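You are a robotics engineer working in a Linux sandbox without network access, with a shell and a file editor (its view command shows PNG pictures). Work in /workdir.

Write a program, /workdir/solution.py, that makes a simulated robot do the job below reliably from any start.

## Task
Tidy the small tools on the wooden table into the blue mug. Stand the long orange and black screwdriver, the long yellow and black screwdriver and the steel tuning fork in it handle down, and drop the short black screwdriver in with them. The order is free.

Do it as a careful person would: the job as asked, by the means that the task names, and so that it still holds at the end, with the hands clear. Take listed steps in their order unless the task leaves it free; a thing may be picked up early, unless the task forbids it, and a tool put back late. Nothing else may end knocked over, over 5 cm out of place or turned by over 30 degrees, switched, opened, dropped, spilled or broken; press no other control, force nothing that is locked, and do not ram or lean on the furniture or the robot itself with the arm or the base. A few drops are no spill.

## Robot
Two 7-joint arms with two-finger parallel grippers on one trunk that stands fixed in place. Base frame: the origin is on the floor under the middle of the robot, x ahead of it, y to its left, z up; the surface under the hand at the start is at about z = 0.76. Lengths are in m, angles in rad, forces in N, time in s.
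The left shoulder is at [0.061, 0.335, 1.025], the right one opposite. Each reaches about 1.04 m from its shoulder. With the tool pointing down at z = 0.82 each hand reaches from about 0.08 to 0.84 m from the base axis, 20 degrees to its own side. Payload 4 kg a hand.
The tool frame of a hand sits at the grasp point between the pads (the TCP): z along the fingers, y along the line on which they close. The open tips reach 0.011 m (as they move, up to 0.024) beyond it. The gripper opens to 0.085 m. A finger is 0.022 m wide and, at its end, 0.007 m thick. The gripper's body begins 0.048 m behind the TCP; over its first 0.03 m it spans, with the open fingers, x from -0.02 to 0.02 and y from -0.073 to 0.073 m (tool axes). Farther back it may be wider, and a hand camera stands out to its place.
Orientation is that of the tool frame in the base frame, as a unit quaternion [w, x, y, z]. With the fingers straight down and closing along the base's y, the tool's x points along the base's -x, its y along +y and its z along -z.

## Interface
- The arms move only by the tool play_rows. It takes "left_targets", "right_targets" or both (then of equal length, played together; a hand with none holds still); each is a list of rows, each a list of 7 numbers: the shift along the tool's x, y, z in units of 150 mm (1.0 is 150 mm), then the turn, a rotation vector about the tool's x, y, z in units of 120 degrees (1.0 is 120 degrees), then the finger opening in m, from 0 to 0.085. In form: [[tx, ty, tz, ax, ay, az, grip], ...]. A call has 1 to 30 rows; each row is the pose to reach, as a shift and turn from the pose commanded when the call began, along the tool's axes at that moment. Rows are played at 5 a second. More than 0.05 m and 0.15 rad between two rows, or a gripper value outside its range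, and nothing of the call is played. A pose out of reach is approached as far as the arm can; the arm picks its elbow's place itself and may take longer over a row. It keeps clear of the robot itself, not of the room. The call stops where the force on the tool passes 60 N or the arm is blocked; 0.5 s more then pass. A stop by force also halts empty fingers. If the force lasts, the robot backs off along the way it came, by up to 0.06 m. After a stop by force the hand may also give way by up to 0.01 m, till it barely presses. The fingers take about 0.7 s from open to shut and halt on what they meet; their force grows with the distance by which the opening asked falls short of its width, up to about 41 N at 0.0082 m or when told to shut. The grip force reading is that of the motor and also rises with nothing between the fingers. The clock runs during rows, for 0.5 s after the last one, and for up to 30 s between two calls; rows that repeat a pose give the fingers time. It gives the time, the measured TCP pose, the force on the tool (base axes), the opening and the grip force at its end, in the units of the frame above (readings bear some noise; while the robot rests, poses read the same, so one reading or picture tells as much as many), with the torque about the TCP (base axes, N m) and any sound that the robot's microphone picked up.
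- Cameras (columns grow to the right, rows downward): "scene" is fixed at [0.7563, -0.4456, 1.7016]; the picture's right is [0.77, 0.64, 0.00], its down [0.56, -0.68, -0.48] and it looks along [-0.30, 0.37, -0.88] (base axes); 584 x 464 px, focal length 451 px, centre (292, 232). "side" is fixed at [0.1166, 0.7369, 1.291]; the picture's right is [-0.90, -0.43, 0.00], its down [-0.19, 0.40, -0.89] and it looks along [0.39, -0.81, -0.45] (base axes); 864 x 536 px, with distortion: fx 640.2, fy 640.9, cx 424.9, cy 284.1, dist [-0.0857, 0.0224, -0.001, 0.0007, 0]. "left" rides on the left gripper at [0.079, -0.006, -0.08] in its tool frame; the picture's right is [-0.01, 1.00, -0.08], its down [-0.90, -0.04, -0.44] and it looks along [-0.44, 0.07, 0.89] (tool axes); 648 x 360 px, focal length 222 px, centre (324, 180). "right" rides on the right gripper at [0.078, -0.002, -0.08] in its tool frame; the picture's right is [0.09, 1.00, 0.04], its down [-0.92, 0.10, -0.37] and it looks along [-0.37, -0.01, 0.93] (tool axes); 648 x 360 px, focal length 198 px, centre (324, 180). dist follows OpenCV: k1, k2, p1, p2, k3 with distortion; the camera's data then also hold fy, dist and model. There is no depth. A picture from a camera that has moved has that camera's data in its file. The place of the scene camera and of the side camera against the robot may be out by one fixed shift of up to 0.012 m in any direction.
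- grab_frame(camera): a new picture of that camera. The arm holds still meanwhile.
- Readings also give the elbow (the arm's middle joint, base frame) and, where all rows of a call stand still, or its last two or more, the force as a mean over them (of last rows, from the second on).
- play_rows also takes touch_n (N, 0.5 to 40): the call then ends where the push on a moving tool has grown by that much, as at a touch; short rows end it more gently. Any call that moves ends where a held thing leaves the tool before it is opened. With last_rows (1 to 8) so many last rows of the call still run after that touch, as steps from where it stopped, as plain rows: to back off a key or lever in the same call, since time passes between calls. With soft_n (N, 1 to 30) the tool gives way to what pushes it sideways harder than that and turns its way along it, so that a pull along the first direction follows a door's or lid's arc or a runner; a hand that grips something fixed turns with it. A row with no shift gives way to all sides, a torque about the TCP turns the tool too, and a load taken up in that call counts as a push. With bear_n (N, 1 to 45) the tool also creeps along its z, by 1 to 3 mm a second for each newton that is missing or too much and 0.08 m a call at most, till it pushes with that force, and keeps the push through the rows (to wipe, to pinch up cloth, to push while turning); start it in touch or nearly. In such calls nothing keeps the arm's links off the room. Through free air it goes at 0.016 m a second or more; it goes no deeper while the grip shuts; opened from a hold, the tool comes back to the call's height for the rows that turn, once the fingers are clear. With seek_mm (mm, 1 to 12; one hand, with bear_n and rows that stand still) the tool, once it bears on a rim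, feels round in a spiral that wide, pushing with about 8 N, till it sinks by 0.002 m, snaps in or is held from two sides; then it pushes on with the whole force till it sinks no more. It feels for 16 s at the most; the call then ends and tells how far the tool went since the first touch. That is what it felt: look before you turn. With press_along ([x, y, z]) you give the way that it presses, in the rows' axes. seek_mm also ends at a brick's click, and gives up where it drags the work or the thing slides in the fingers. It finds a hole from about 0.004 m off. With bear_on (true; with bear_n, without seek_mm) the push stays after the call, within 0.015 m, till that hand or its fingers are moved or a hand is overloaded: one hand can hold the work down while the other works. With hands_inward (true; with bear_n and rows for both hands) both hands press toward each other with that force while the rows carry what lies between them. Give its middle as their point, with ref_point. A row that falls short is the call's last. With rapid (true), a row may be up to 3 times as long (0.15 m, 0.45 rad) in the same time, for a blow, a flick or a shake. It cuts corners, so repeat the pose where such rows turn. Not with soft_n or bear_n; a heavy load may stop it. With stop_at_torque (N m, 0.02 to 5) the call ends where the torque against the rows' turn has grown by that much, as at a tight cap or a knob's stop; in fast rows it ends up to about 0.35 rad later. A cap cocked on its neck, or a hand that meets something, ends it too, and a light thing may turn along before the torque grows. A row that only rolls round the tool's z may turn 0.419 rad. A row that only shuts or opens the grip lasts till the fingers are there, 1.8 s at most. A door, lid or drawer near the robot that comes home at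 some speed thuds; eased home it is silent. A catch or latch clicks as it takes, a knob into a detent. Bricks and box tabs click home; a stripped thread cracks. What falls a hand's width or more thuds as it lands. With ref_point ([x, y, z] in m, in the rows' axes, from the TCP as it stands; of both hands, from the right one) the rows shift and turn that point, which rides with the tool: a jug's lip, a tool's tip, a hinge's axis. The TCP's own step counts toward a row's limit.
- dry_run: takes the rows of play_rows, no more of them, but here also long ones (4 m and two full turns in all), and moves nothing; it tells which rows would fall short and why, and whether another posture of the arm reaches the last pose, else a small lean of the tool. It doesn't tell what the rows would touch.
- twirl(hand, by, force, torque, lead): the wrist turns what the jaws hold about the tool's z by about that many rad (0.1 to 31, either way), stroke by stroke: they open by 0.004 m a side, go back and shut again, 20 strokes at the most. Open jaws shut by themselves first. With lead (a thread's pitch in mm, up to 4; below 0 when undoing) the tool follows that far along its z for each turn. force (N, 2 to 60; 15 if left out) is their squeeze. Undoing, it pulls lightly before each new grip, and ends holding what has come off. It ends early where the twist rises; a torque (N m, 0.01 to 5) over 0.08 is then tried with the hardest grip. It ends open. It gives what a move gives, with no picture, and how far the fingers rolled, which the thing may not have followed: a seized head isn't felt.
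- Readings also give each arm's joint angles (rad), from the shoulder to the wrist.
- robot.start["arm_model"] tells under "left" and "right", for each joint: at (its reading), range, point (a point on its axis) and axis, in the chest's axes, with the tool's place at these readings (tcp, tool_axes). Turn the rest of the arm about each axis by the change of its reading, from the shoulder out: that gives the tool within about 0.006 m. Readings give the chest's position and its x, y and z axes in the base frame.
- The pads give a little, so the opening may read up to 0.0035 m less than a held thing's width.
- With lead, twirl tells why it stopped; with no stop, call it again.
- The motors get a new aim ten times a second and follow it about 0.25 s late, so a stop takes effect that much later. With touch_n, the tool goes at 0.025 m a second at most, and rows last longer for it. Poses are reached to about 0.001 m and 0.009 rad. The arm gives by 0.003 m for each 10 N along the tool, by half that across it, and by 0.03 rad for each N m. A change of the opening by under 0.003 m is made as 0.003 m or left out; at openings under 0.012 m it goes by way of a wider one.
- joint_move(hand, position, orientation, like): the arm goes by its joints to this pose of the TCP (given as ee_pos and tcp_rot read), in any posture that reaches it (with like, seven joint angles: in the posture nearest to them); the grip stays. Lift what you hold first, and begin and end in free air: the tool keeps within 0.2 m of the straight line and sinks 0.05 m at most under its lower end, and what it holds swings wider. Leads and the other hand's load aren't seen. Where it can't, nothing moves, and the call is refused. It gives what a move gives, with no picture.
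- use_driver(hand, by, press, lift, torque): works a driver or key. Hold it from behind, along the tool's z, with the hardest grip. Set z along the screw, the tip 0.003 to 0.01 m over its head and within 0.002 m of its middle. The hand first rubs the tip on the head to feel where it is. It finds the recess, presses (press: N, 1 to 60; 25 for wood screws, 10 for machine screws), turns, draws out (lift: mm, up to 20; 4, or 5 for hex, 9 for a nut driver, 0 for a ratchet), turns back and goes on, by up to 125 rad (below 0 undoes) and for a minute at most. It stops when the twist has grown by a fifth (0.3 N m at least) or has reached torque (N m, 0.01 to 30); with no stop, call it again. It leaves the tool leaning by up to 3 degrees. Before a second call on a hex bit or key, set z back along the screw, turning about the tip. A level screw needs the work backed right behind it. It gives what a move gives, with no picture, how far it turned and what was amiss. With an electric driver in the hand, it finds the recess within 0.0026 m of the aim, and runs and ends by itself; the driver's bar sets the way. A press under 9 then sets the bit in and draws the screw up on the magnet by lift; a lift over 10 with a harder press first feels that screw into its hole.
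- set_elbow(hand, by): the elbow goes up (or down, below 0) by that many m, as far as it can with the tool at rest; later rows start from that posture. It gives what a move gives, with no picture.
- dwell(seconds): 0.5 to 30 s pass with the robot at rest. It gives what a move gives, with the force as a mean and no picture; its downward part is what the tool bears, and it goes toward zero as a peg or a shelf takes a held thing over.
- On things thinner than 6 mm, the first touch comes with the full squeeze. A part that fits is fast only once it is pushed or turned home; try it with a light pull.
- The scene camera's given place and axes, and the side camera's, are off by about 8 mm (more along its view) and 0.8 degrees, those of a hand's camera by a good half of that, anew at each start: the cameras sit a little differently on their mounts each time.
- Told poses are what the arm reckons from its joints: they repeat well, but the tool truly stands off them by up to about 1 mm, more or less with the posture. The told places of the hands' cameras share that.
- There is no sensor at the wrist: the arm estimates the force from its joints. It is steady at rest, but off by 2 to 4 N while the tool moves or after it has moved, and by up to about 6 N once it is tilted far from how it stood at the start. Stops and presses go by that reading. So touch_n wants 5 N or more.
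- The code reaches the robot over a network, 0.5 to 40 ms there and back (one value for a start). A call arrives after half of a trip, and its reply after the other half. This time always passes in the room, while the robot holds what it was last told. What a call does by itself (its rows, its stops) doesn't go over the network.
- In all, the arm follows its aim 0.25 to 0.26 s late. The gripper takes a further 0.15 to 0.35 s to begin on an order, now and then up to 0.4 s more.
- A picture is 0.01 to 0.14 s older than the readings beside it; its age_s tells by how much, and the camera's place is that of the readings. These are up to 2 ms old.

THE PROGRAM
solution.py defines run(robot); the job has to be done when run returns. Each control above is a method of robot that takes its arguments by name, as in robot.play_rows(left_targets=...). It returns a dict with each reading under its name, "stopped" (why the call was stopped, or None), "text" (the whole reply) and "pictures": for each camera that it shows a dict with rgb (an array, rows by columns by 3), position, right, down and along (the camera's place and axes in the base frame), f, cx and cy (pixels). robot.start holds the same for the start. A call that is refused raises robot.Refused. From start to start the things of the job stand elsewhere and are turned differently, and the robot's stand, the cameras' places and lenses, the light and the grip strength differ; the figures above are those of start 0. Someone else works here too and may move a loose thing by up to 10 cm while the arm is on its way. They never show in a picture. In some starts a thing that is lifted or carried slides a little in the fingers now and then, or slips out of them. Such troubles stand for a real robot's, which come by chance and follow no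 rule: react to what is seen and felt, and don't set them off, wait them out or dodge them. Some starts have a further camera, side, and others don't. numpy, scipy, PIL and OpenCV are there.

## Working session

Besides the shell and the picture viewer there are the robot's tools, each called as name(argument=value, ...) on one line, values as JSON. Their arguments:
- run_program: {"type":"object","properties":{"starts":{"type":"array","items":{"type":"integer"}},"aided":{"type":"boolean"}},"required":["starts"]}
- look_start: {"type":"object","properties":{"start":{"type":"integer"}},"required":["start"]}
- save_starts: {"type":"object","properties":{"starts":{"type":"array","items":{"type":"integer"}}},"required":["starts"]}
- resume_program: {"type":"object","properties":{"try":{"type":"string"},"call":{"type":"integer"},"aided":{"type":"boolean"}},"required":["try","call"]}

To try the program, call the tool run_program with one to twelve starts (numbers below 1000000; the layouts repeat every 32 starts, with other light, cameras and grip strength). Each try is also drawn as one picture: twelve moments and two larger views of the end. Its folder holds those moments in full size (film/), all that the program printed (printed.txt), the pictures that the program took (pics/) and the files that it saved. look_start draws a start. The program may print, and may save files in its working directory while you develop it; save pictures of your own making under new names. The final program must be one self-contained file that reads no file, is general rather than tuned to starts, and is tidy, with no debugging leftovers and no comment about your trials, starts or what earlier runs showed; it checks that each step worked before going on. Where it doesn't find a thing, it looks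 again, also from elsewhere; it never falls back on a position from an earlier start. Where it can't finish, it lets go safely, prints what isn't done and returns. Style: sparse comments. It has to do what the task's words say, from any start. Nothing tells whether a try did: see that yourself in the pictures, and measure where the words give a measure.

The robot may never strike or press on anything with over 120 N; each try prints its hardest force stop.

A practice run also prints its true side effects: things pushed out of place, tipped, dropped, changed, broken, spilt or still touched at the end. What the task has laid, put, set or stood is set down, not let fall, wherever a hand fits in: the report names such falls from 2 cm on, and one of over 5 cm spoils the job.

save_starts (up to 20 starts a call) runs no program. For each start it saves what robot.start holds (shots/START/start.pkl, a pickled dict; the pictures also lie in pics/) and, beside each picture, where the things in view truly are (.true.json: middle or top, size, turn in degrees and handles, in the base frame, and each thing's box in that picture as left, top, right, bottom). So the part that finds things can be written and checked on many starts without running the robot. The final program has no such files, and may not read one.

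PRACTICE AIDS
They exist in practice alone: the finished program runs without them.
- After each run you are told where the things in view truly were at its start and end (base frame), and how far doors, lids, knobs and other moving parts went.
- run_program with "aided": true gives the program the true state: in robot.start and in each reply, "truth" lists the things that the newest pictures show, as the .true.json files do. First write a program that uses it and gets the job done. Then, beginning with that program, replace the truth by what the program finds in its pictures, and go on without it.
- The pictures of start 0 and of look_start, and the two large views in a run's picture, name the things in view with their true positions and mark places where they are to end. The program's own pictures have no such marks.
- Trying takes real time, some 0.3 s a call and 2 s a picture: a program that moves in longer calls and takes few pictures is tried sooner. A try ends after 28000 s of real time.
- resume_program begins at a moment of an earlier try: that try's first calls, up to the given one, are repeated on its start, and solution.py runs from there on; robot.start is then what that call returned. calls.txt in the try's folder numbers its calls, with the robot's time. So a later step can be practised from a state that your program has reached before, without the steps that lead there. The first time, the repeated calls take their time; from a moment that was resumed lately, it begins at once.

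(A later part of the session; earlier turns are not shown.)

```bash
cd /workdir && wc -l src/*.py && cat src/70_job.py
```

```text
   99 src/00_head.py
  122 src/10_arm.py
  181 src/20_view.py
  198 src/30_shapes.py
  190 src/40_room.py
  265 src/50_body.py
  254 src/60_plan.py
  231 src/65_scout.py
  346 src/70_job.py
 1886 total
# ---------------------------------------------------------------- the job

ORDER = (FORK, *LONG, STUBBY)
STEPS, JAMS, IMPASSES = 40, 3, 3


class Job:
    def __init__(self, body, troubles):
        self.body, self.troubles, self.scout = body, troubles, Scout(body)
        self.space, self.planner = self.scout.space, self.scout.planner
        self.way, self.grasps, self.reasons, self.stuck = self.planner.choose_way(), {}, {}, None
        self.steps, self.setbacks, self.jams, self.impasses, self.straightened = (Counter() for _ in range(5))
        dump('survey', self)  #D

    def holds(self, hand):
        return abs(self.body.width(hand) - self.grasps[hand].width) < 0.002 + 0.08 * self.grasps[hand].width

    def check_hold(self, hand):
        if not self.holds(hand):
            shape, hold = self.space.held.pop(hand)
            self.scout.last_seen[shape] = shape.middle(self.body.pose(hand) @ hold)
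            raise Setback(f"the {shape.name} slipped out of the fingers")

    def pick(self, shape, option):
        body, space, scout, hand, grasp = self.body, self.space, self.scout, option.hand, option.grasp
        note('PICK', shape.name, hand, round(option.cost, 2), grasp.hold.inverse().z)  #D
        scout.rest(OTHER[hand])
        space.travel(hand, option.postures, option.costs)
        body.grip(hand, OPEN)
        views = scout.look(hand, "scene")
        above, near, _ = pick_path(scout.read_lying(shape, views) @ grasp.hold.inverse())
        body.gap[hand], self.grasps[hand] = grasp.gap, grasp
        body.move(hand, above)
        if body.feel(hand, near, 12, 0.005):
            body.move(hand, above, step=0.012)
            raise Setback(f"something is in the way over the {shape.name}")
        try:
            pose = scout.read_lying(shape, scout.look(hand), views)
            above, near, at = pick_path(pose @ grasp.hold.inverse())
            body.move(hand, near)
            if body.feel(hand, at.shifted(-0.004 * Z * (shape is FORK))):
                note('touch', body.pose(hand).p - at.p, body.state[hand + '_contact_force'])  #D
                body.move(hand, body.pose(hand).shifted(Z * (0.001 + fingertip(grasp.width) - fingertip(grasp.gap))))
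            scout.read_lying(shape, scout.look(hand), views)
            if norm(body.pose(hand).p - at.p) > 0.0065:
                raise Setback(f"the fingers did not get round the {shape.name}")
            if grasp.pull:
                scout.last_seen[shape] = shape.middle(space.lying.pop(shape)) - grasp.pull * unit(level(at.z))
                body.feel(hand, body.pose(hand).shifted(-grasp.pull * unit(level(at.z))), 8)
                above, near, _ = pick_path(body.pose(hand))
            else:
                self.pinch(shape, hand)
        finally:
            body.move(hand, near, step=0.012)
            inward = space.table.inward(shape.middle(above @ grasp.hold), 0.17) * (hand in space.held)
            inside = [pose.shifted(inward) for pose in (near, above) if inward.any()]
            body.move(hand, *[pose for pose in inside if space.can_slide(hand, pose)] or [above], step=0.012)

    def pinch(self, shape, hand):
        body, pose = self.body, self.space.lying.pop(shape)
        self.scout.last_seen[shape] = shape.middle(pose)
        body.grip(hand, 0)
        note('width', body.width(hand))  #D
        if not self.holds(hand):
            body.grip(hand, max(self.grasps[hand].gap, body.width(hand) + 0.008))
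            raise Setback(f"the fingers missed the {shape.name}")
        hold = body.pose(hand).inverse() @ pose
        self.space.held[hand] = shape, Pose(hold.p * [1, 0, 1], frame(hold.z * [1, 0, 1], -Z))

    def lay_down(self, hand):
        body, space = self.body, self.space
        shape, hold = space.held[hand]
        seat = self.planner.seat(shape, self.way)
        self.scout.rest(OTHER[hand])
        for hold in hold, self.grasps[hand].hold:
            grasp = self.grasps[hand]._replace(hold=squared(hold))
            for place, postures, costs in self.planner.landings(shape, hand, grasp, seat)[:1]:
                note('LAY', shape.name, shape.middle(place))  #D
                space.travel(hand, postures, costs)
                self.check_hold(hand)
                above, near, at = pick_path(place @ grasp.hold.inverse())
                body.move(hand, near)
                body.feel(hand, at, 8)
                body.grip(hand, grasp.gap)
                del space.held[hand]
                space.lying[shape] = place
                body.move(hand, near, above, step=0.012)
                return
        raise Setback(f"there is no room to lay the {shape.name} down")

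    def mug_path(self, hand):
        shape, hold = self.space.held[hand]
        return self.planner.mug_path(shape, hold, self.planner.seat(shape, self.way))

    def watch_mug(self, worker, path):
        at = self.body.pose(worker)
        load = [np.c_[at(part[:, :3]), part[:, 3]] for part in self.space.load(worker)]
        balls = np.vstack([self.body.balls(worker)[:-4], *load])
        self.scout.watch(OTHER[worker], self.space.mug + 0.14 * Z - 0.035 * self.way,
                         lambda way, rise, distance: 3 * (way @ self.way) ** 2 + 3 * (rise - 0.6) ** 2 + 8 * distance,
                         np.vstack([self.body.balls(worker)] + [balls + [*(pose.p - at.p), 0] for pose in path]))

    def measure(self, hand, contents):
        """Looks at the held tool and the mug; gives the hand's poses over the rim and at the seat."""
        self.check_hold(hand)
        views = self.scout.look()
        self.scout.read_hold(hand, views)
        self.scout.read_mug(views)
        if contents:
            self.scout.read_contents(views)
        _, over, at = self.mug_path(hand)
        if norm(rotvec(self.body.pose(hand).R.T @ over.R)) > rad(12):
            raise Setback("the tool has turned in the fingers")
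        return over, at

    def lower(self, hand, at):
        """Feels the held tool down to its seat, stepping aside where it catches; gives how far short it stays."""
        body, across = self.body, np.cross(Z, self.way)
        enough = 0.008 if self.space.standing else 0.02
        # Each step aside may drag the mug a little, so they are given up after two jams.
        asides = [-self.way, self.way, across, -across, -2 * self.way] * (sum(self.jams.values()) < 2)
        for count, aside in enumerate([0 * Z, 0 * Z, *asides]):
            goal = at.shifted(0.002 * aside)
            if aside.any():
                body.move(hand, goal.shifted(Z * (body.pose(hand).p[2] - at.p[2] + 0.005)))
            body.feel(hand, goal.shifted(-0.002 * Z), 8 if count else 5)
            note('down', body.pose(hand).p - at.p, body.state[hand + '_contact_force'], body.width(hand))  #D
            self.check_hold(hand)
            short = body.pose(hand).p[2] - at.p[2]
            if short < (enough if count else 0.005):
                break
        return short

    def put(self, hand, postures, costs):
        body, space = self.body, self.space
        shape = space.held[hand][0]
        note('PUT', shape.name); dump('put', self)  #D
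        self.scout.rest(OTHER[hand])
        space.travel(hand, postures, costs)
        self.watch_mug(hand, self.mug_path(hand))
        for contents in True, False:
            over, at = self.measure(hand, contents)
            if self.in_the_way(shape) or not space.can_slide(hand, over):
                raise Setback(f"there is no room for the {shape.name}")
            body.move(hand, over)
        if self.lower(hand, at) > (0.016 if shape is STUBBY else 0.035):
            self.jams[shape] += 1
            self.stuck = shape
            body.move(hand, over, step=0.008)
            raise Setback(f"the {shape.name} does not go into the mug")
        if shape in LONG and STUBBY not in space.standing:
            self.ease(hand, self.planner.settled(shape, body.pose(hand) @ space.held[hand][1], self.way))
        released = body.pose(hand) @ space.held[hand][1]
        self.impasses.clear()
        self.let_go(hand)
        if shape is STUBBY and self.raised(shape, space.standing[shape]) > 0.008:
            self.nudge(hand, released)

    def nudge(self, hand, released):
        """Presses the short screwdriver lightly down with the shut fingers, and feels how deep it sits."""
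        body, space, home = self.body, self.space, self.body.pose(hand)
        at = home.shifted(released(0.016 * Z) + 0.016 * Z - home(np.array([-0.011, 0, fingertip(0) - 0.001])))
        above, down = at.shifted(0.005 * Z), at.shifted(Z * (0.002 - self.raised(STUBBY, released)))
        note('NUDGE', self.raised(STUBBY, space.standing[STUBBY]), space.hand_room([down], hand_balls(0) - BRUSH, STUBBY))  #D
        if not all(space.can_slide(hand, pose, 0, STUBBY) for pose in (above, down.shifted(0.003 * Z))):
            return
        body.grip(hand, 0)
        try:
            body.move(hand, above, step=0.008)
            body.feel(hand, down, 9, 0.0015)
            note('pressed', body.pose(hand).p - down.p, body.state[hand + '_contact_force'])  #D
            space.standing[STUBBY] = felt = released.shifted(Z * (body.pose(hand).p - at.p))
        finally:
            body.move(hand, above, home, step=0.008)
        self.inspect()
        space.standing[STUBBY] = felt

    def ease(self, hand, pose):
        """Takes the held tool to another pose on the mug's floor."""
        self.body.feel(hand, (pose @ self.space.held[hand][1].inverse()).shifted(0.001 * Z), 8)

    def let_go(self, hand):
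        """Leaves the held tool in the mug, and looks at how it stands."""
        body, space = self.body, self.space
        report(self)  #D
        for more in 0.006, 0.012:
            body.grip(hand, self.grasps[hand].width + more)
        shape, hold = space.held.pop(hand)
        self.scout.confirmed.discard(shape)
        space.standing[shape] = (body.pose(hand) @ hold).shifted(-0.036 * Z * (shape is STUBBY))
        back = body.pose(hand).shifted(-0.08 * body.pose(hand).z)
        body.move(hand, back, step=0.008)
        body.gap[hand] = OPEN
        body.move(hand, back.shifted(0.03 * Z), step=0.008)
        self.inspect()

    def inspect(self):
        views = self.scout.look()
        report(self)  #D
        self.scout.read_mug(views)
        self.scout.read_contents(views)

    def goal(self, shape):
        """Where a tool that is in the mug ought to be brought."""
        if self.space.slumped():
            return self.space.standing[shape].shifted(0.11 * Z)
        paired = shape in LONG and all(tool in self.space.standing for tool in LONG)
        pose = self.space.standing[shape] if paired else self.planner.seat(shape, self.way)
        return self.planner.settled(shape, pose, self.way)

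    def in_the_way(self, shape):
        """The tool in the mug, if any, that has to be straightened for this one to go down."""
        planner, standing = self.planner, self.space.standing
        if shape in standing:
            tight = [tool for tool in LONG if tool in standing and tool is not shape]
        else:
            seat = planner.seat(shape, self.way)
            room = planner.leeway(shape, seat)
            tight = [tool for tool in room if room[tool] < (-0.008 if shape is STUBBY else -0.006)]
            if room and not tight and (self.space.slumped() or planner.put_cost(shape, seat) >= NO_WAY):
                tight = list(room)
            if not tight and shape is self.stuck:
                tight = [tool for tool in room if tool in LONG]
            if room: note('  leeway', shape.name, [round(1000 * r) for r in room.values()])  #D
        return min((tool for tool in tight if tool is not STUBBY and self.straightened[tool] < 2), default=None,
                   key=lambda tool: self.straightened[tool] - apart(tool, standing[tool], self.goal(tool)))

    def straighten(self, shape):
        """Stands a tool in the mug better, or takes it out again if it has slumped."""
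        body, space, scout, planner = self.body, self.space, self.scout, self.planner
        self.straightened[shape] += 1
        self.stuck = None
        note('STRAIGHTEN', shape.name); dump('straighten', self)  #D
        _, hand, grasp, postures, costs = self.choose(shape, planner.regrips(shape, self.goal(shape), self.way))
        scout.rest(OTHER[hand])
        space.travel(hand, postures, costs)
        back = body.pose(hand)
        self.watch_mug(hand, [back.shifted(0.08 * back.z)])
        views = scout.look()
        scout.read_mug(views)
        scout.read_contents(views)
        pose = Pose(space.standing[shape].p, frame(space.standing[shape].z, -back.z))
        at = pose @ grasp.hold.inverse()
        body.gap[hand], self.grasps[hand] = grasp.gap, grasp
        body.move(hand, at.shifted(-0.05 * at.z), step=0.005)
        if not body.feel(hand, at):
            body.grip(hand, 0)
        note('width', body.width(hand), body.pose(hand).p - at.p)  #D
        goal = self.goal(shape)
        space.held[hand] = shape, body.pose(hand).inverse() @ pose
        if self.holds(hand):
            self.ease(hand, goal if shape is FORK else Pose(goal.p, frame(goal.z, -back.z)))
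        if self.holds(hand) and space.slumped():
            del space.standing[shape]
        else:
            self.let_go(hand)

    def choose(self, shape, options):
        """The best option, or after several setbacks another one."""
        if not options:
            raise Setback(f"no hand can get at the {shape.name}")
        return options[max(0, self.setbacks[shape] - 2) % len(options)]

    def advance(self, shape):
        """Takes the next step toward having the tool in the mug."""
        space, planner = self.space, self.planner
        seat, blocker = planner.seat(shape, self.way), self.in_the_way(shape)
        if space.held:
            (hand, (_, hold)), = space.held.items()
            self.check_hold(hand)
            postures, _, costs = planner.puts(shape, seat, hand, self.grasps[hand]._replace(hold=hold), BRUSH)
            if len(postures) and not blocker and self.steps[shape] % 8 and self.worth_trying(shape):
                self.put(hand, postures, costs)
            else:
                self.lay_down(hand)
                raise Setback(f"the {shape.name} had to be laid down again")
        elif blocker:
            self.straighten(blocker)
        elif shape in space.lying:
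            options = planner.options(shape, space.lying[shape], [seat])[0]
            if not options and planner.put_cost(shape, seat, BRUSH) >= NO_WAY:
                self.inspect()
                self.way = planner.choose_way()
                raise Impasse(f"no hand can bring the {shape.name} into the mug")
            options = options or planner.takes(shape) or planner.takes(shape, 2 * BRUSH)
            if not options:
                self.scout.seek(shape, sides=3)
                raise Impasse(f"no hand can get at the {shape.name}")
            self.pick(shape, self.choose(shape, options))
        elif shape not in space.standing:
            self.scout.seek(shape)

    def raised(self, shape, pose):
        """How far a tool at the pose is off the mug's floor."""
        foot = pose(0.016 * Z)[2] + 0.016 - shape.length if shape is STUBBY else pose.p[2]
        return foot - self.space.mug[2] - MUG_FLOOR

    def done(self, shape):
        pose = self.space.standing.get(shape)
        return pose is not None and self.raised(shape, pose) < (0.021 if shape is STUBBY else 0.039)

    def worth_trying(self, shape):
        return self.steps[shape] < STEPS and self.jams[shape] < JAMS and self.impasses[shape] < IMPASSES

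    def work(self):
        while True:
            held = [shape for shape, _ in self.space.held.values()]
            left = [shape for shape in ORDER if not self.done(shape) and self.worth_trying(shape)]
            todo = [shape for shape in held or left if self.steps[shape] < STEPS + 3]
            if not todo:
                return
            self.steps[todo[0]] += 1
            try:
                self.advance(todo[0])
            except self.troubles as why:
                note('SETBACK', why); dump('setback', self)  #D
                self.setbacks[todo[0]] += 1
                self.impasses[todo[0]] += isinstance(why, Impasse)
                self.reasons[todo[0]] = why

    def withdraw(self):
        """Sets down what is still held, and takes the hands away."""
        body, space = self.body, self.space
        for hand in list(space.held):
            with suppress(*self.troubles):
                body.feel(hand, body.pose(hand).shifted(Z * (space.table.z - body.pose(hand).p[2])))
                body.grip(hand, self.grasps[hand].gap)
                del space.held[hand]
                body.move(hand, pick_path(body.pose(hand))[0], step=0.008)
        for hand in HANDS * 2:
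            with suppress(*self.troubles):
                self.scout.rest(hand)


def run(robot):
    troubles = Setback, robot.Refused
    try:
        job = Job(Body(robot), troubles)
    except troubles as why:
        print(f"Not done: no tool is in the mug ({why}).")
        return
    job.work()
    job.withdraw()
    for shape in itertools.filterfalse(job.done, ORDER):
        why = "it sits too high" if shape in job.space.standing else job.reasons.get(shape, "its turn never came")
        print(f"Not done: the {shape.name} is not down in the mug ({why}).")
```

```bash
cd /workdir && cat src/60_plan.py
```

```text
# ---------------------------------------------------------------- choosing grasps and places

Grasp = namedtuple("Grasp", "hold gap width cost pull", defaults=[0])
Option = namedtuple("Option", "cost hand grasp postures costs")
NO_WAY = 50


def make_grasp(shape, place, tilt, roll, up):
    """A pinch across the lying tool; the hand leans by tilt, and has its camera, toward the end that up names."""
    nearest = shape.balls[abs(shape.balls[:, 2] - place).argmin()]
    width = 2 * (abs(nearest[1]) + nearest[3])
    gap = width + (0.018 if abs(roll) < 15 else 0.008)
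    R = turns(Z, rad(roll)) @ frame(-np.cos(rad(tilt)) * X - np.sin(rad(tilt)) * up * Z, up * Z)
    bite, lying = 0.007, shape.lying(0 * X, X, 0)
    hand = Pose(place * Z - R[:, 2] * (fingertip(width) - bite), R)
    corners = [(x, s * (g / 2 + 0.007), fingertip(g)) for g in (gap, width) for x in (-0.011, 0.011) for s in (1, -1)]
    back = max(0, 0.0004 - (lying @ hand)(np.array(corners))[:, 2].min()) / -(lying @ hand).z[2]
    if shape is not FORK and bite - back < 0.0018:
        return None
    cost = (tilt / 35) ** 2 + (roll / 20) ** 2 + (back / 0.005) ** 2 + 2 * (width < 0.01 and shape not in LONG)
    return Grasp(hand.shifted(-back * R[:, 2]).inverse(), gap, width, cost)


def grasps(shape, *choices):
    made = (make_grasp(shape, *choice) for choice in itertools.product(*choices))
    return sorted(filter(None, made), key=lambda grasp: grasp.cost)


def standing_grasps(shape):
    """Grasps that leave the end free that goes into the mug."""
    if shape is FORK:
        return grasps(shape, [0.11], (0, 10), [0], [1])
    if shape is STUBBY:
        return grasps(shape, [0.017], (6, 16, 26, 36), (0, -12, 12), [-1])
    return grasps(shape, [0.126], (0, 10, 20, 28), (0, -10, 10), [1])


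def upper_grasps(shape, slumped):
    """Grasps on a tool that stands in the mug; a slumped one has to be taken below the rim."""
    place, width = (0.076 if slumped else 0.115 if shape is FORK else 0.16), standing_grasps(shape)[0].width
    axes = (frame(-np.cos(tilt) * X - np.sin(tilt) * Z, Z) for tilt in rad([30, 38, 46] if slumped else [0, 15, 30]))
    gap = width + (0.009 if slumped else 0.014)
    return [Grasp(Pose(place * Z - 0.016 * R[:, 2], R).inverse(), gap, width, 0) for R in axes]


def moving_grasps(shape):
    if shape is FORK:
        return grasps(shape, (0.06, 0.085, 0.11, 0.015), (0, -10, 10, -22, 22, -35, 35), [0], (1, -1))
    places = (0.02, 0.07) if shape is STUBBY else (0.045, 0.09, 0.122)
    return grasps(shape, places, range(-45, 46, 15), (0, -10, 10, -18, 18, -23, 23, -27, 27), (1, -1))


def rakes():
    """Both fingertips on the table beside the fork, with the hand leaning over it, to draw it that way."""
    for lean, side, camera, pull in itertools.product(rad([15, 25, 35, 45]), (1, -1), (1, -1), (0.1, 0.05)):
        R = frame(side * np.sin(lean) * Y - np.cos(lean) * X, camera * Y)
        corner = R @ [-0.011 * side * camera, 0, fingertip(0.03)]
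        hand = Pose([0.0005 - FORK.rest, 0.024 * side, 0.07] - corner, R)
        yield Grasp(hand.inverse(), 0.03, 0.03, 2 + lean - 10 * pull, pull)


def squared(hold):
    """The same hold with the tool's x toward the hand, as the pads leave it."""
    return Pose(hold.p, frame(hold.z, -Z))


def pick_path(at):
    """The hand's way down to a pose at the table and up again."""
    near = at.shifted(0.012 * Z - 0.022 * at.z)
    return [at.shifted(0.045 * Z - 0.055 * at.z), near, at]


def aim_camera(mount, eye, target, right):
    return Pose(eye, frame(target - eye, right)) @ mount.inverse()


class Planner:
    def __init__(self, space):
        self.space, self.body = space, space.body
        self.rest, self.resting = {}, {}
        for hand, arm in self.body.arms.items():
            inward = heading(-0.8 * SIDE[hand])
            q = arm.postures(Pose(arm.shoulder + [0.24, 0.04 * SIDE[hand], 0.13], frame(0.35 * inward - Z, -inward)))
            self.rest[hand] = q[arm.forward(q)[2][:, 3, 2] > arm.forward(q)[2][:, 3, 2].max() - 0.015]
            centres, radii = arm.balls(self.rest[hand], hand_balls(OPEN))
            self.resting[hand] = np.c_[centres.mean(0), radii + 0.01]

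    def leeway(self, shape, seat):
        """The room that each tool in the mug leaves for this one to come down to the seat."""
        balls, room = shape.placed(seat), {}
        for tool, pose in self.space.standing.items():
            if tool is not shape:
                other = tool.placed(pose)[tool.balls[:, 2] > 0.06 * (tool is FORK)]
                gaps = cdist(balls[:, :2], other[:, :2]) - balls[:, 3:] - other[:, 3]
                room[tool] = gaps[balls[:, 2:3] < other[:, 2] + 0.04].min(initial=1.0)
        return room

    def seat(self, shape, way):
        """Where a tool is let go in the mug when the hands come along way: its own side, or the next with room."""
        floor = self.space.mug + Z * MUG_FLOOR

        def placed(turn):
            if shape is FORK:
                out = turns(Z, turn + rad(5)) @ way
                return Pose(floor + 0.017 * out, frame(Z + 0.14 * out, -way))
            if shape is STUBBY:
                return Pose(floor - 0.018 * turns(Z, turn) @ way + Z * 0.138, frame(-Z, -way))
            out = turns(Z, turn + rad(70)) @ way
            return Pose(floor + 0.015 * out, frame(Z + 0.04 * out, -way))

        def rating(turn):
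            room = list(self.leeway(shape, placed(turn)).values())
            if room and shape is FORK and FORK not in self.space.standing:
                grasp = standing_grasps(shape)[0]
                _, over, at = self.mug_path(shape, grasp.hold, placed(turn))
                room.append(self.space.hand_room(over.steps_to(at, 0.01, 0.1), hand_balls(grasp.width), shape) - 0.0015)
            return min([0, *room]) - 0.0006 * abs(turn)

        reach = 60 if shape is STUBBY else 180
        return placed(max(rad(np.arange(-reach, reach + 1, 4)), key=rating))

    def leaning(self, pose, way):
        """A standing screwdriver with its top leant away from the hands, which opens a gap for the short one."""
        butt, across = pose(0.016 * Z), np.cross(Z, way)
        side = np.sign((butt - self.space.mug) @ across) * across
        collar = self.space.mug + Z * MUG_HEIGHT + 0.011 * way + 0.0165 * side
        return pose.turned(np.cross(pose.z, unit(collar - butt)), butt)

    def settled(self, shape, pose, way):
        """How a tool that has come down at the pose is best left for those that follow."""
        if shape not in LONG:
            return pose
        if any(tool in self.space.standing for tool in LONG if tool is not shape):
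            return self.leaning(pose, way)
        return pose.shifted(0.004 * unit(level(pose.p - self.space.mug)))

    def mug_path(self, shape, hold, seat):
        """The hand's way from beside the mug, over its rim and down to the seat."""
        at = seat @ squared(hold).inverse()
        over = at.shifted(Z * (self.space.mug[2] + MUG_HEIGHT + 0.04 - shape.placed(seat)[:, 2].min()))
        return [over.shifted(0.08 * unit(level(seat.R[:, 0]))), over, at]

    def picks(self, shape, pose, hand, grasp, brush=0):
        path = pick_path(pose @ grasp.hold.inverse())
        return self.space.chains(hand, path, hand_balls(grasp.gap) - brush, self.resting[OTHER[hand]], shape)

    def puts(self, shape, seat, hand, grasp, brush=0):
        path = self.mug_path(shape, grasp.hold, seat)
        path.append(path[-1].shifted(-0.08 * path[-1].z))
        return self.space.chains(hand, path, hand_balls(grasp.width) - brush, self.resting[OTHER[hand]], shape)

    def put_cost(self, shape, seat, brush=0):
        """The least cost of bringing the tool to the seat in a plain grasp."""
        plain = [grasp for grasp in standing_grasps(shape) if abs(grasp.hold.R[1, 0]) < 0.01]
        return min(grasp.cost + self.puts(shape, seat, hand, grasp, brush)[2].min(initial=NO_WAY)
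                   for hand in HANDS for grasp in plain)

    def options(self, shape, pose, seats):
        """For each seat, the ways to take the tool from the pose and stand it there without changing the grip."""
        found = [[] for _ in seats]
        for hand, grasp in itertools.product(HANDS, standing_grasps(shape)):
            postures, _, costs = self.picks(shape, pose, hand, grasp)
            for options, seat in zip(found, seats if len(postures) else []):
                later, _, later_costs = self.puts(shape, seat, hand, grasp)
                if len(later):
                    total = grasp.cost + costs + (later_costs + 0.5 * effort(postures[:, None], later)).min(1)
                    options.append(Option(total.min(), hand, grasp, postures, total))
        return [sorted(options, key=lambda option: option.cost) for options in found]

    def choose_way(self):
        """The side from which the hands can best bring all the tools to the mug."""
        ways = heading(rad(np.arange(-90, 91, 15)))
        total = np.zeros(len(ways))
        for shape, pose in self.space.lying.items():
            seats = [self.seat(shape, way) for way in ways]
            for k, options in enumerate(self.options(shape, pose, seats)):
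                total[k] += min([4 + self.put_cost(shape, seats[k])] + [option.cost for option in options])
        note('ways', total)  #D
        return ways[total.argmin()]

    def regrips(self, shape, goal, way):
        """Ways to take hold of a tool in the mug and bring it to the goal."""
        pose, choices, found = self.space.standing[shape], upper_grasps(shape, self.space.slumped()), []
        way = unit(level(pose.z)) if self.space.slumped() else way
        for hand, turn, grasp in itertools.product(HANDS, rad(range(-90, 91, 30)), choices):
            start, end = (Pose(at.p, frame(at.z, -turns(Z, angle) @ way)) @ grasp.hold.inverse()
                          for at, angle in ((pose, turn), (goal, turn * (shape is not FORK))))
            path = [start.shifted(-0.07 * start.z), start, end, end.shifted(-0.08 * end.z)]
            q, _, costs = self.space.chains(hand, path, hand_balls(grasp.gap) - BRUSH, self.resting[OTHER[hand]], shape)
            if len(q):
                costs = costs + 0.3 * abs(turn) + 3 * (shape is FORK) * (start.z @ pose.R[:, 1]) ** 2
                found.append(Option(costs.min(), hand, grasp, q, costs))
        return sorted(found, key=lambda option: option.cost)

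    def takes(self, shape, brush=0):
        """Ways to take the tool only to lay it down elsewhere."""
        pose, found = self.space.lying[shape], []
        for hand in HANDS:
            tried = ((grasp, *self.picks(shape, pose, hand, grasp, brush)) for grasp in moving_grasps(shape))
            able = (Option(g.cost + costs.min(), hand, g, q, costs) for g, q, _, costs in tried if len(q))
            found += itertools.islice(able, 16)
        return sorted(found + (self.pulls() if shape is FORK else []), key=lambda option: option.cost)

    def pulls(self):
        """Ways to draw the fork nearer; it is too flat for the pinch of a hand that leans across it."""
        space, pose, found = self.space, self.space.lying[FORK], []
        for hand, rake in itertools.product(HANDS, rakes()):
            at = pose @ rake.hold.inverse()
            pull = -rake.pull * unit(level(at.z))
            swept = pose(FORK.balls[:, :3]) + np.linspace(0.3 * pull, pull, 5)[:, None] + 0.01 * Z
            if unit(pull) @ X < -0.6 and min(space.gaps(swept, FORK).min(), space.table.inside(swept).min()) > 0.015:
                path = pick_path(at) + pick_path(at.shifted(pull))[::-1]
                q, _, costs = space.chains(hand, path, hand_balls(rake.gap), self.resting[OTHER[hand]], FORK)
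                found += [Option(rake.cost + costs.min(), hand, rake, q, costs)] if len(q) else []
        return found

    def landings(self, shape, hand, grasp, seat):
        """Free places on the table for the held tool, first those from which it can best go to the seat."""
        space, table, pose = self.space, self.space.table, self.body.pose(hand) @ grasp.hold
        places = [shape.lying(middle, way, table.z) for way in heading(rad(np.arange(0, 360, 30)))
                  for middle in plane((0.3, 0.8), (-0.3, 0.3), 0, 0.04).reshape(-1, 3)]
        points = np.array([place(shape.balls[::3, :3]) for place in places])
        room = np.minimum(space.gaps(points + 0.01 * Z, shape), table.inside(points) - 0.03).min(1)
        change = [norm(shape.middle(place) - shape.middle(pose)) + 0.05 * norm(place.z - pose.z) for place in places]
        rating = ramp(room, 0.09, 0.03) + 2 * np.array(change)
        found = []
        for k in [k for k in np.argsort(rating) if room[k] > 0.025][:200]:
            postures, _, costs = self.picks(shape, places[k], hand, grasp)
            if len(postures):
                onward = min([option.cost for option in self.options(shape, places[k], [seat])[0]], default=NO_WAY)
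                total = rating[k] + (costs + 0.5 * effort(self.body.joints(hand), postures)).min() + onward
                found.append((total, places[k], postures, costs))
            if sum(entry[0] < NO_WAY for entry in found) >= 10 or len(found) >= 40:
                break
        return [entry[1:] for entry in sorted(found, key=lambda entry: entry[0])]

    def lookouts(self, hand, mount, target, others, cost_of):
        """Postures from which the hand's camera sees the target, and their costs."""
        places = [(cost_of(way, rise, distance), target + distance * (np.cos(rise) * way + np.sin(rise) * Z))
                  for way in heading(rad(np.arange(0, 360, 15))) for rise in rad([22, 36, 50, 65])
                  for distance in (0.24, 0.3, 0.38)]
        postures, costs = [np.empty((0, 7))], [np.empty(0)]
        for cost, eye in sorted(places, key=lambda place: place[0]):
            if ball_gaps(np.linspace(eye, target + 0.1 * unit(eye - target), 8), others).min() < 0.025:
                continue
            for roll in rad([0, 90, -90]):
                right = rot(roll * unit(target - eye)) @ np.cross(target - eye, Z)
                q, _, strain = self.space.chains(hand, [aim_camera(mount, eye, target, right)],
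                                                 hand_balls(OPEN) + [0, 0, 0, 0.012], others)
                postures.append(q)
                costs.append(cost + strain + 0.2 * abs(roll))
            if sum(len(q) > 0 for q in postures) >= 10:
                break
        return np.vstack(postures), np.hstack(costs)
```

```bash
cd /workdir && cat src/65_scout.py && cat src/00_head.py
```

```text
# ---------------------------------------------------------------- looking

SURVEY = [((0.33, 0.22, 1.08), (0.37, 0.16), 25), ((0.42, 0.19, 1.11), (0.48, 0.32), 95),
          ((0.61, 0.2, 1.08), (0.63, 0.17), 170), ((0.53, 0.38, 1.06), (0.5, 0.08), 245),
          ((0.56, 0.2, 1.17), (0.4, 0.15), 185)]
SECOND_SURVEY = [((0.68, 0.3, 1.12), (0.7, 0.25), 170), ((0.5, 0.22, 1.12), (0.62, 0.1), 90),
                 ((0.4, 0.25, 1.14), (0.65, 0.1), 10)]
CAMERAS = (*HANDS, "scene")
SURE, LIKELY = 0.6, 0.45


def misfit(shape, space, views):
    """A penalty for poses in which a tool hovers in the mug, or goes through it or through another handle."""
    mug, others, hidden = space.mug, space.things(shape), space.screen(shape)
    handles = others[others[:, 3] > 0.012]
    cap = np.vstack([0.011 * heading(rad(np.arange(0, 360, 45))) + 0.004 * Z, 0.002 * Z])

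    def penalty(p, R):
        centres = p[:, None] + shape.balls[:, :3] @ R.transpose(0, 2, 1) - mug
        through = (norm(centres[..., :2], axis=2) + shape.balls[:, 3] - MUG_BORE) * (centres[..., 2] < MUG_HEIGHT)
        foot = np.minimum(p[:, 2], p[:, 2] + shape.length * R[:, 2, 2]) - mug[2] - MUG_FLOOR
        total = 20 * np.maximum(0, np.maximum(through.max(1), -foot) - 0.001)
        total += 0.5 * ramp(ball_gaps(mug + centres[:, 4], handles) - shape.balls[4, 3], -0.01, -0.02)
        if shape is not STUBBY:
            return total + 4 * abs(foot)
        # Little but the short one's butt shows, so that has to be black in every picture.
        spots = (p[:, None] + cap @ R.transpose(0, 2, 1)).reshape(-1, 3)
        bright = [(v.at(v.clear, spots) - v.at(v.kinds, spots)[:, BLACK]) * ~hidden(v.pose.p, spots) for v in views]
        return total + 0.5 * np.max(bright, 0).reshape(len(p), -1).mean(1) ** 2
    return penalty


def apart(shape, a, b):
    return norm(shape.placed(a) - shape.placed(b), axis=1).max()


def slump(pose, mug):
    """The fork's pose once its foot has slid right across the mug's floor."""
    out = unit(level(pose(0.11 * Z) - mug))
    return Pose(mug + 0.009 * Z - 0.03 * out, frame(Z + 0.69 * out, -out))


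class Scout:
    """Finds the things, and keeps the space up to date."""

    def __init__(self, body):
        self.body, self.last_seen, self.confirmed = body, {}, set()
        views = [body.view(camera, body.state["pictures"][camera]) for camera in CAMERAS]
        self.mounts = {hand: body.pose(hand).inverse() @ view.told for hand, view in zip(HANDS, views)}
        for stations in SURVEY, SECOND_SURVEY:
            views += self.survey(stations)
            body.tune_cameras(views)
            table = Table(views)
            mug = find_mug(views, table)
            if mug and mug.quality > SURE:
                break
        else:
            raise Setback("the mug was not found")
        place = level(mug.pose.p) + Z * table.z
        space = self.space = Space(body, table, place, find_handle(views, place))
        for shape in TOOLS:
            found = self.find_lying(shape, views)
            if found and found.quality > SURE:
                space.lying[shape] = found.pose
        space.clutter = Clutter(views, table, place, space.things())
        self.planner = Planner(space)

    def survey(self, stations):
        body, views = self.body, []
        for eye, target, yaw in stations:
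            paths = {}
            for hand, side in SIDE.items():
                pose = aim_camera(self.mounts[hand], np.multiply(eye, [1, side, 1]),
                                  np.array([target[0], side * target[1], 0.76]), heading(rad(90 + side * yaw)))
                paths[hand] = body.pose(hand).steps_to(pose, 0.04, 0.13)
            rows = max(map(len, paths.values()))
            if body.play({hand: (path + path[-1:] * rows)[:rows + 1] for hand, path in paths.items()}):
                break
            views += self.look(*(HANDS if views else CAMERAS))
        return views

    def look(self, *cameras):
        return [self.body.view(camera) for camera in cameras or CAMERAS]

    def rest(self, hand):
        body, postures = self.body, self.planner.rest[hand]
        if effort(body.joints(hand), postures).min() > 0.1:
            self.space.travel(hand, postures, body.arms[hand].strain(postures))
        if body.width(hand) < 0.07 and hand not in self.space.held:
            body.grip(hand, OPEN)

    def watch(self, hand, target, cost_of, others=None):
        """Brings a free hand's camera to bear on the target; tells whether it could."""
        if hand in self.space.held:
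            return False
        others = self.body.balls(OTHER[hand]) if others is None else others
        try:
            self.space.travel(hand, *self.planner.lookouts(hand, self.mounts[hand], target, others, cost_of))
        except Setback:
            note('NO LOOKOUT', hand, target); dump('lookout', self)  #D
            return False
        if self.body.width(hand) < 0.07:
            self.body.grip(hand, OPEN)
        return True

    def search(self, shape, near, find, sides=0):
        """Looks from where the hands are, then round the place near, then all over the table."""
        table = self.space.table
        spots = plane((0.45, 0.8), (-0.36, 0.4), table.z, 0.24).reshape(-1, 3)
        targets = [level(near) + Z * table.z] * 3 + sorted(spots, key=lambda spot: norm(spot - near))
        views = self.look()
        for turn in range(len(targets) + 3):
            found = find(views[-6:])
            likely = found is not None and found.quality > SURE - 0.03
            if found: check('search', self, shape, found, views[-6:], found.pose)  #D
            if likely and found.seen > 0.5 and turn >= max(sides, found.quality < SURE + 0.05):
                return found.pose, views[-6:]
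            if not targets:
                break
            target = shape.middle(found.pose) if likely else targets.pop(0)
            for hand in HANDS[::1 if target[1] > 0 else -1]:
                if OTHER[hand] not in self.space.held:
                    self.rest(OTHER[hand])
                if self.watch(hand, target, lambda way, rise, distance:
                              20 * abs(distance - 0.3) - 3 * rise - 0.7 * way @ heading(np.pi + 2.2 * turn)):
                    views += self.look(hand, "scene")
                    break
        raise Impasse(f"the {shape.name} was not found")

    def find_lying(self, shape, views, hint=None):
        space = self.space
        slab = space.clutter.slab if space.clutter else np.empty((0, 4))
        return find_tool(shape, views, space.table, space.mug, space.things(shape), slab, hint)

    def fit_standing(self, shape, views, guess, width):
        lengthwise = 0.006 if shape is STUBBY else 0.002
        spread = width * np.array([0.002, 0.002, lengthwise, 0.03, 0.03, 0.15 * (shape is FORK)])
        return fit(shape, views, guess, spread, 0.02 if shape is STUBBY else 0.1, self.space.screen(shape),
                   misfit(shape, self.space, views), 250)

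    def find_standing(self, shape, views):
        middle, sign = self.space.mug + Z * MUG_HEIGHT / 2, -1 if shape is STUBBY else 1
        guesses = [Pose(middle + Z * 0.01 * (shape is STUBBY) - 0.045 * axis, frame(axis, way))
                   for way in heading(rad(np.arange(0, 360, 45))) for axis in [sign * unit(Z + 0.35 * way)]]
        return best_of(self.fit_standing(shape, views, guess, 3.5) for guess in guesses)

    def seek(self, shape, sides=0):
        """Finds a tool again, on the table or in the mug; each side that it is seen from shows more room round it."""
        space = self.space
        near = self.last_seen.get(shape, space.mug - 0.15 * X)

        def find(views):
            inside = self.find_standing(shape, views) if norm(level(near - space.mug)) < 0.12 else None
            return best_of([self.find_lying(shape, views, near), inside])

        pose, views = self.search(shape, near, find, sides)
        (space.standing if abs(pose.z[2]) > 0.5 else space.lying)[shape] = pose
        self.confirmed.add(shape)
        space.clutter.carve(views, space.things())

    def read_lying(self, shape, views, earlier=()):
        """Checks that the tool still lies where it did, and gives its pose."""
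        space, guess = self.space, self.space.lying[shape]
        found = fit_lying(shape, views, guess, space.screen(shape))
        check('lying', self, shape, found, views, guess)  #D
        if found.seen < 0.1:
            return guess
        least, most = (0.38, 0.014) if earlier else (0.5, 0.02)
        if found.quality < least or apart(shape, found.pose, guess) > most:
            self.last_seen[shape] = shape.middle(space.lying.pop(shape))
            raise Setback(f"the {shape.name} is not where it was")
        if earlier:
            found = fit_lying(shape, [*earlier, *views], guess, space.screen(shape))
        space.lying[shape] = found.pose
        return found.pose

    def read_hold(self, hand, views):
        """Measures how the tool sits in the fingers."""
        (shape, hold), at = self.space.held[hand], self.body.pose(hand)
        pinch = at(0.017 * Z)

        def fitted(guess, width):
            spread = width * np.array([0.002, 0.0005, 0.005, 0.005, 0.07, 0])
            return fit(shape, views, guess, spread, guess.inverse()(pinch)[2], self.space.screen(shape), None, 250)

        found = fitted(at @ hold, 1)
        if found.quality < SURE:
            swings = np.outer(rad(range(-45, 46, 15)), at.R[:, 1])
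            swung = best_of(fitted((at @ hold).turned(swing, pinch), 2) for swing in swings)
            found = swung if evidence(swung) > max(evidence(found), 0.1) + 0.1 else found
        check('held', self, shape, found, views, at @ hold)  #D
        if found.quality > LIKELY:
            self.space.held[hand] = shape, at.inverse() @ found.pose

    def read_mug(self, views):
        """Checks that the mug still stands where it did."""
        space = self.space
        found = fit_mug(views, space.mug, space.screen(MUG))
        check('mug', self, MUG, found, views, STILL.shifted(space.mug))  #D
        if found.seen > 0.1 and (found.quality < LIKELY or norm(found.pose.p - space.mug) > 0.008):
            pose, views = self.search(MUG, space.mug, lambda views: find_mug(views, space.table))
            shift = level(pose.p - space.mug)
            space.mug = space.mug + shift
            space.standing = {shape: pose.shifted(shift) for shape, pose in space.standing.items()}
            if norm(shift) > 0.008:
                space.handle = find_handle(views, space.mug)
            self.read_contents(views)
            raise Setback("the mug is not where it was")
        space.mug = space.mug + level(found.pose.p - space.mug) * ramp(found.seen, 0.1, 0.8)

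    def read_contents(self, views):
        """Measures how each tool stands in the mug; one that is missing there has to be sought."""
        space = self.space
        for shape, pose in reversed(list(space.standing.items())):
            found = self.fit_standing(shape, views, pose, 1)
            if found.quality < SURE:
                wider = self.fit_standing(shape, views, pose, 3.5)
                if wider.quality < 0.5:
                    wider = best_of([wider, self.find_standing(shape, views)])
                found = wider if evidence(wider) > max(evidence(found), 0.07) + 0.08 else found
            if list(space.standing) == [FORK]:
                across = self.fit_standing(shape, views, slump(found.pose, space.mug), 2)
                if evidence(across) > max(evidence(found), 0.07) + 0.08 or found.pose.z[2] < SLUMP:
                    found = across._replace(pose=slump(across.pose, space.mug))
            check('standing', self, shape, found, views, pose)  #D
            if evidence(found) > 0.08:
                space.standing[shape] = found.pose
                self.confirmed.add(shape)
            elif shape not in {STUBBY, *self.confirmed} or evidence(found) < -0.05:
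                self.last_seen[shape] = space.standing.pop(shape).p
                raise Setback(f"the {shape.name} is not where it was put")
"""Stands two long screwdrivers and a tuning fork in the blue mug and adds the short screwdriver."""
import itertools
from collections import Counter, namedtuple
from contextlib import suppress

import cv2
import numpy as np
from scipy import ndimage
from scipy.spatial.distance import cdist
from scipy.spatial.transform import Rotation

HANDS = ("left", "right")
OTHER = {"left": "right", "right": "left"}
SIDE = {"left": 1, "right": -1}
X, Y, Z = np.eye(3)
OPEN = 0.085
RNG = np.random.default_rng(0)
norm = np.linalg.norm
rad = np.radians


class Setback(Exception):
    """A step did not work."""


class Impasse(Setback):
    """A thing cannot be found or reached for now."""


def unit(v):
    return v / (norm(v, axis=-1, keepdims=True) + 1e-12)


def dot(a, b):
    return (a * b).sum(-1)


def wrap(angle):
    return (angle + np.pi) % (2 * np.pi) - np.pi


def heading(angle):
    return np.stack([np.cos(angle), np.sin(angle), np.zeros_like(angle)], -1)


def bearing(v):
    return np.arctan2(v[..., 1], v[..., 0])


def level(v):
    return v * [1, 1, 0]


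def batches(points):
    return np.array_split(points.reshape(-1, 3), 1 + points.size // 30000)


def rot(vector):
    return Rotation.from_rotvec(vector).as_matrix()


def rotvec(matrix):
    return Rotation.from_matrix(matrix).as_rotvec()


def frame(z, x):
    """Axes with the given z, and x as near to the given x as can be."""
    z = unit(z)
    x = unit(x - z * dot(x, z)[..., None])
    return np.stack([x, np.cross(z, x), z], -1)


class Pose(namedtuple("Pose", "p R")):
    def __matmul__(self, other):
        return Pose(self.p + self.R @ other.p, self.R @ other.R)

    def __call__(self, points):
        return self.p + points @ self.R.T

    def inverse(self):
        return Pose(-self.R.T @ self.p, self.R.T)

    def shifted(self, by):
        return Pose(self.p + by, self.R)

    def turned(self, by, about):
        return Pose(about + rot(by) @ (self.p - about), rot(by) @ self.R)

    def steps_to(self, other, shift, turn):
        way, swing = other.p - self.p, rotvec(self.R.T @ other.R)
        n = max(1, int(np.ceil(max(norm(way) / shift, norm(swing) / turn))))
        return [Pose(self.p + way * k / n, self.R @ rot(swing * k / n)) for k in range(1, n + 1)]

    @property
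    def z(self):
        return self.R[:, 2]


STILL = Pose(np.zeros(3), np.eye(3))
```

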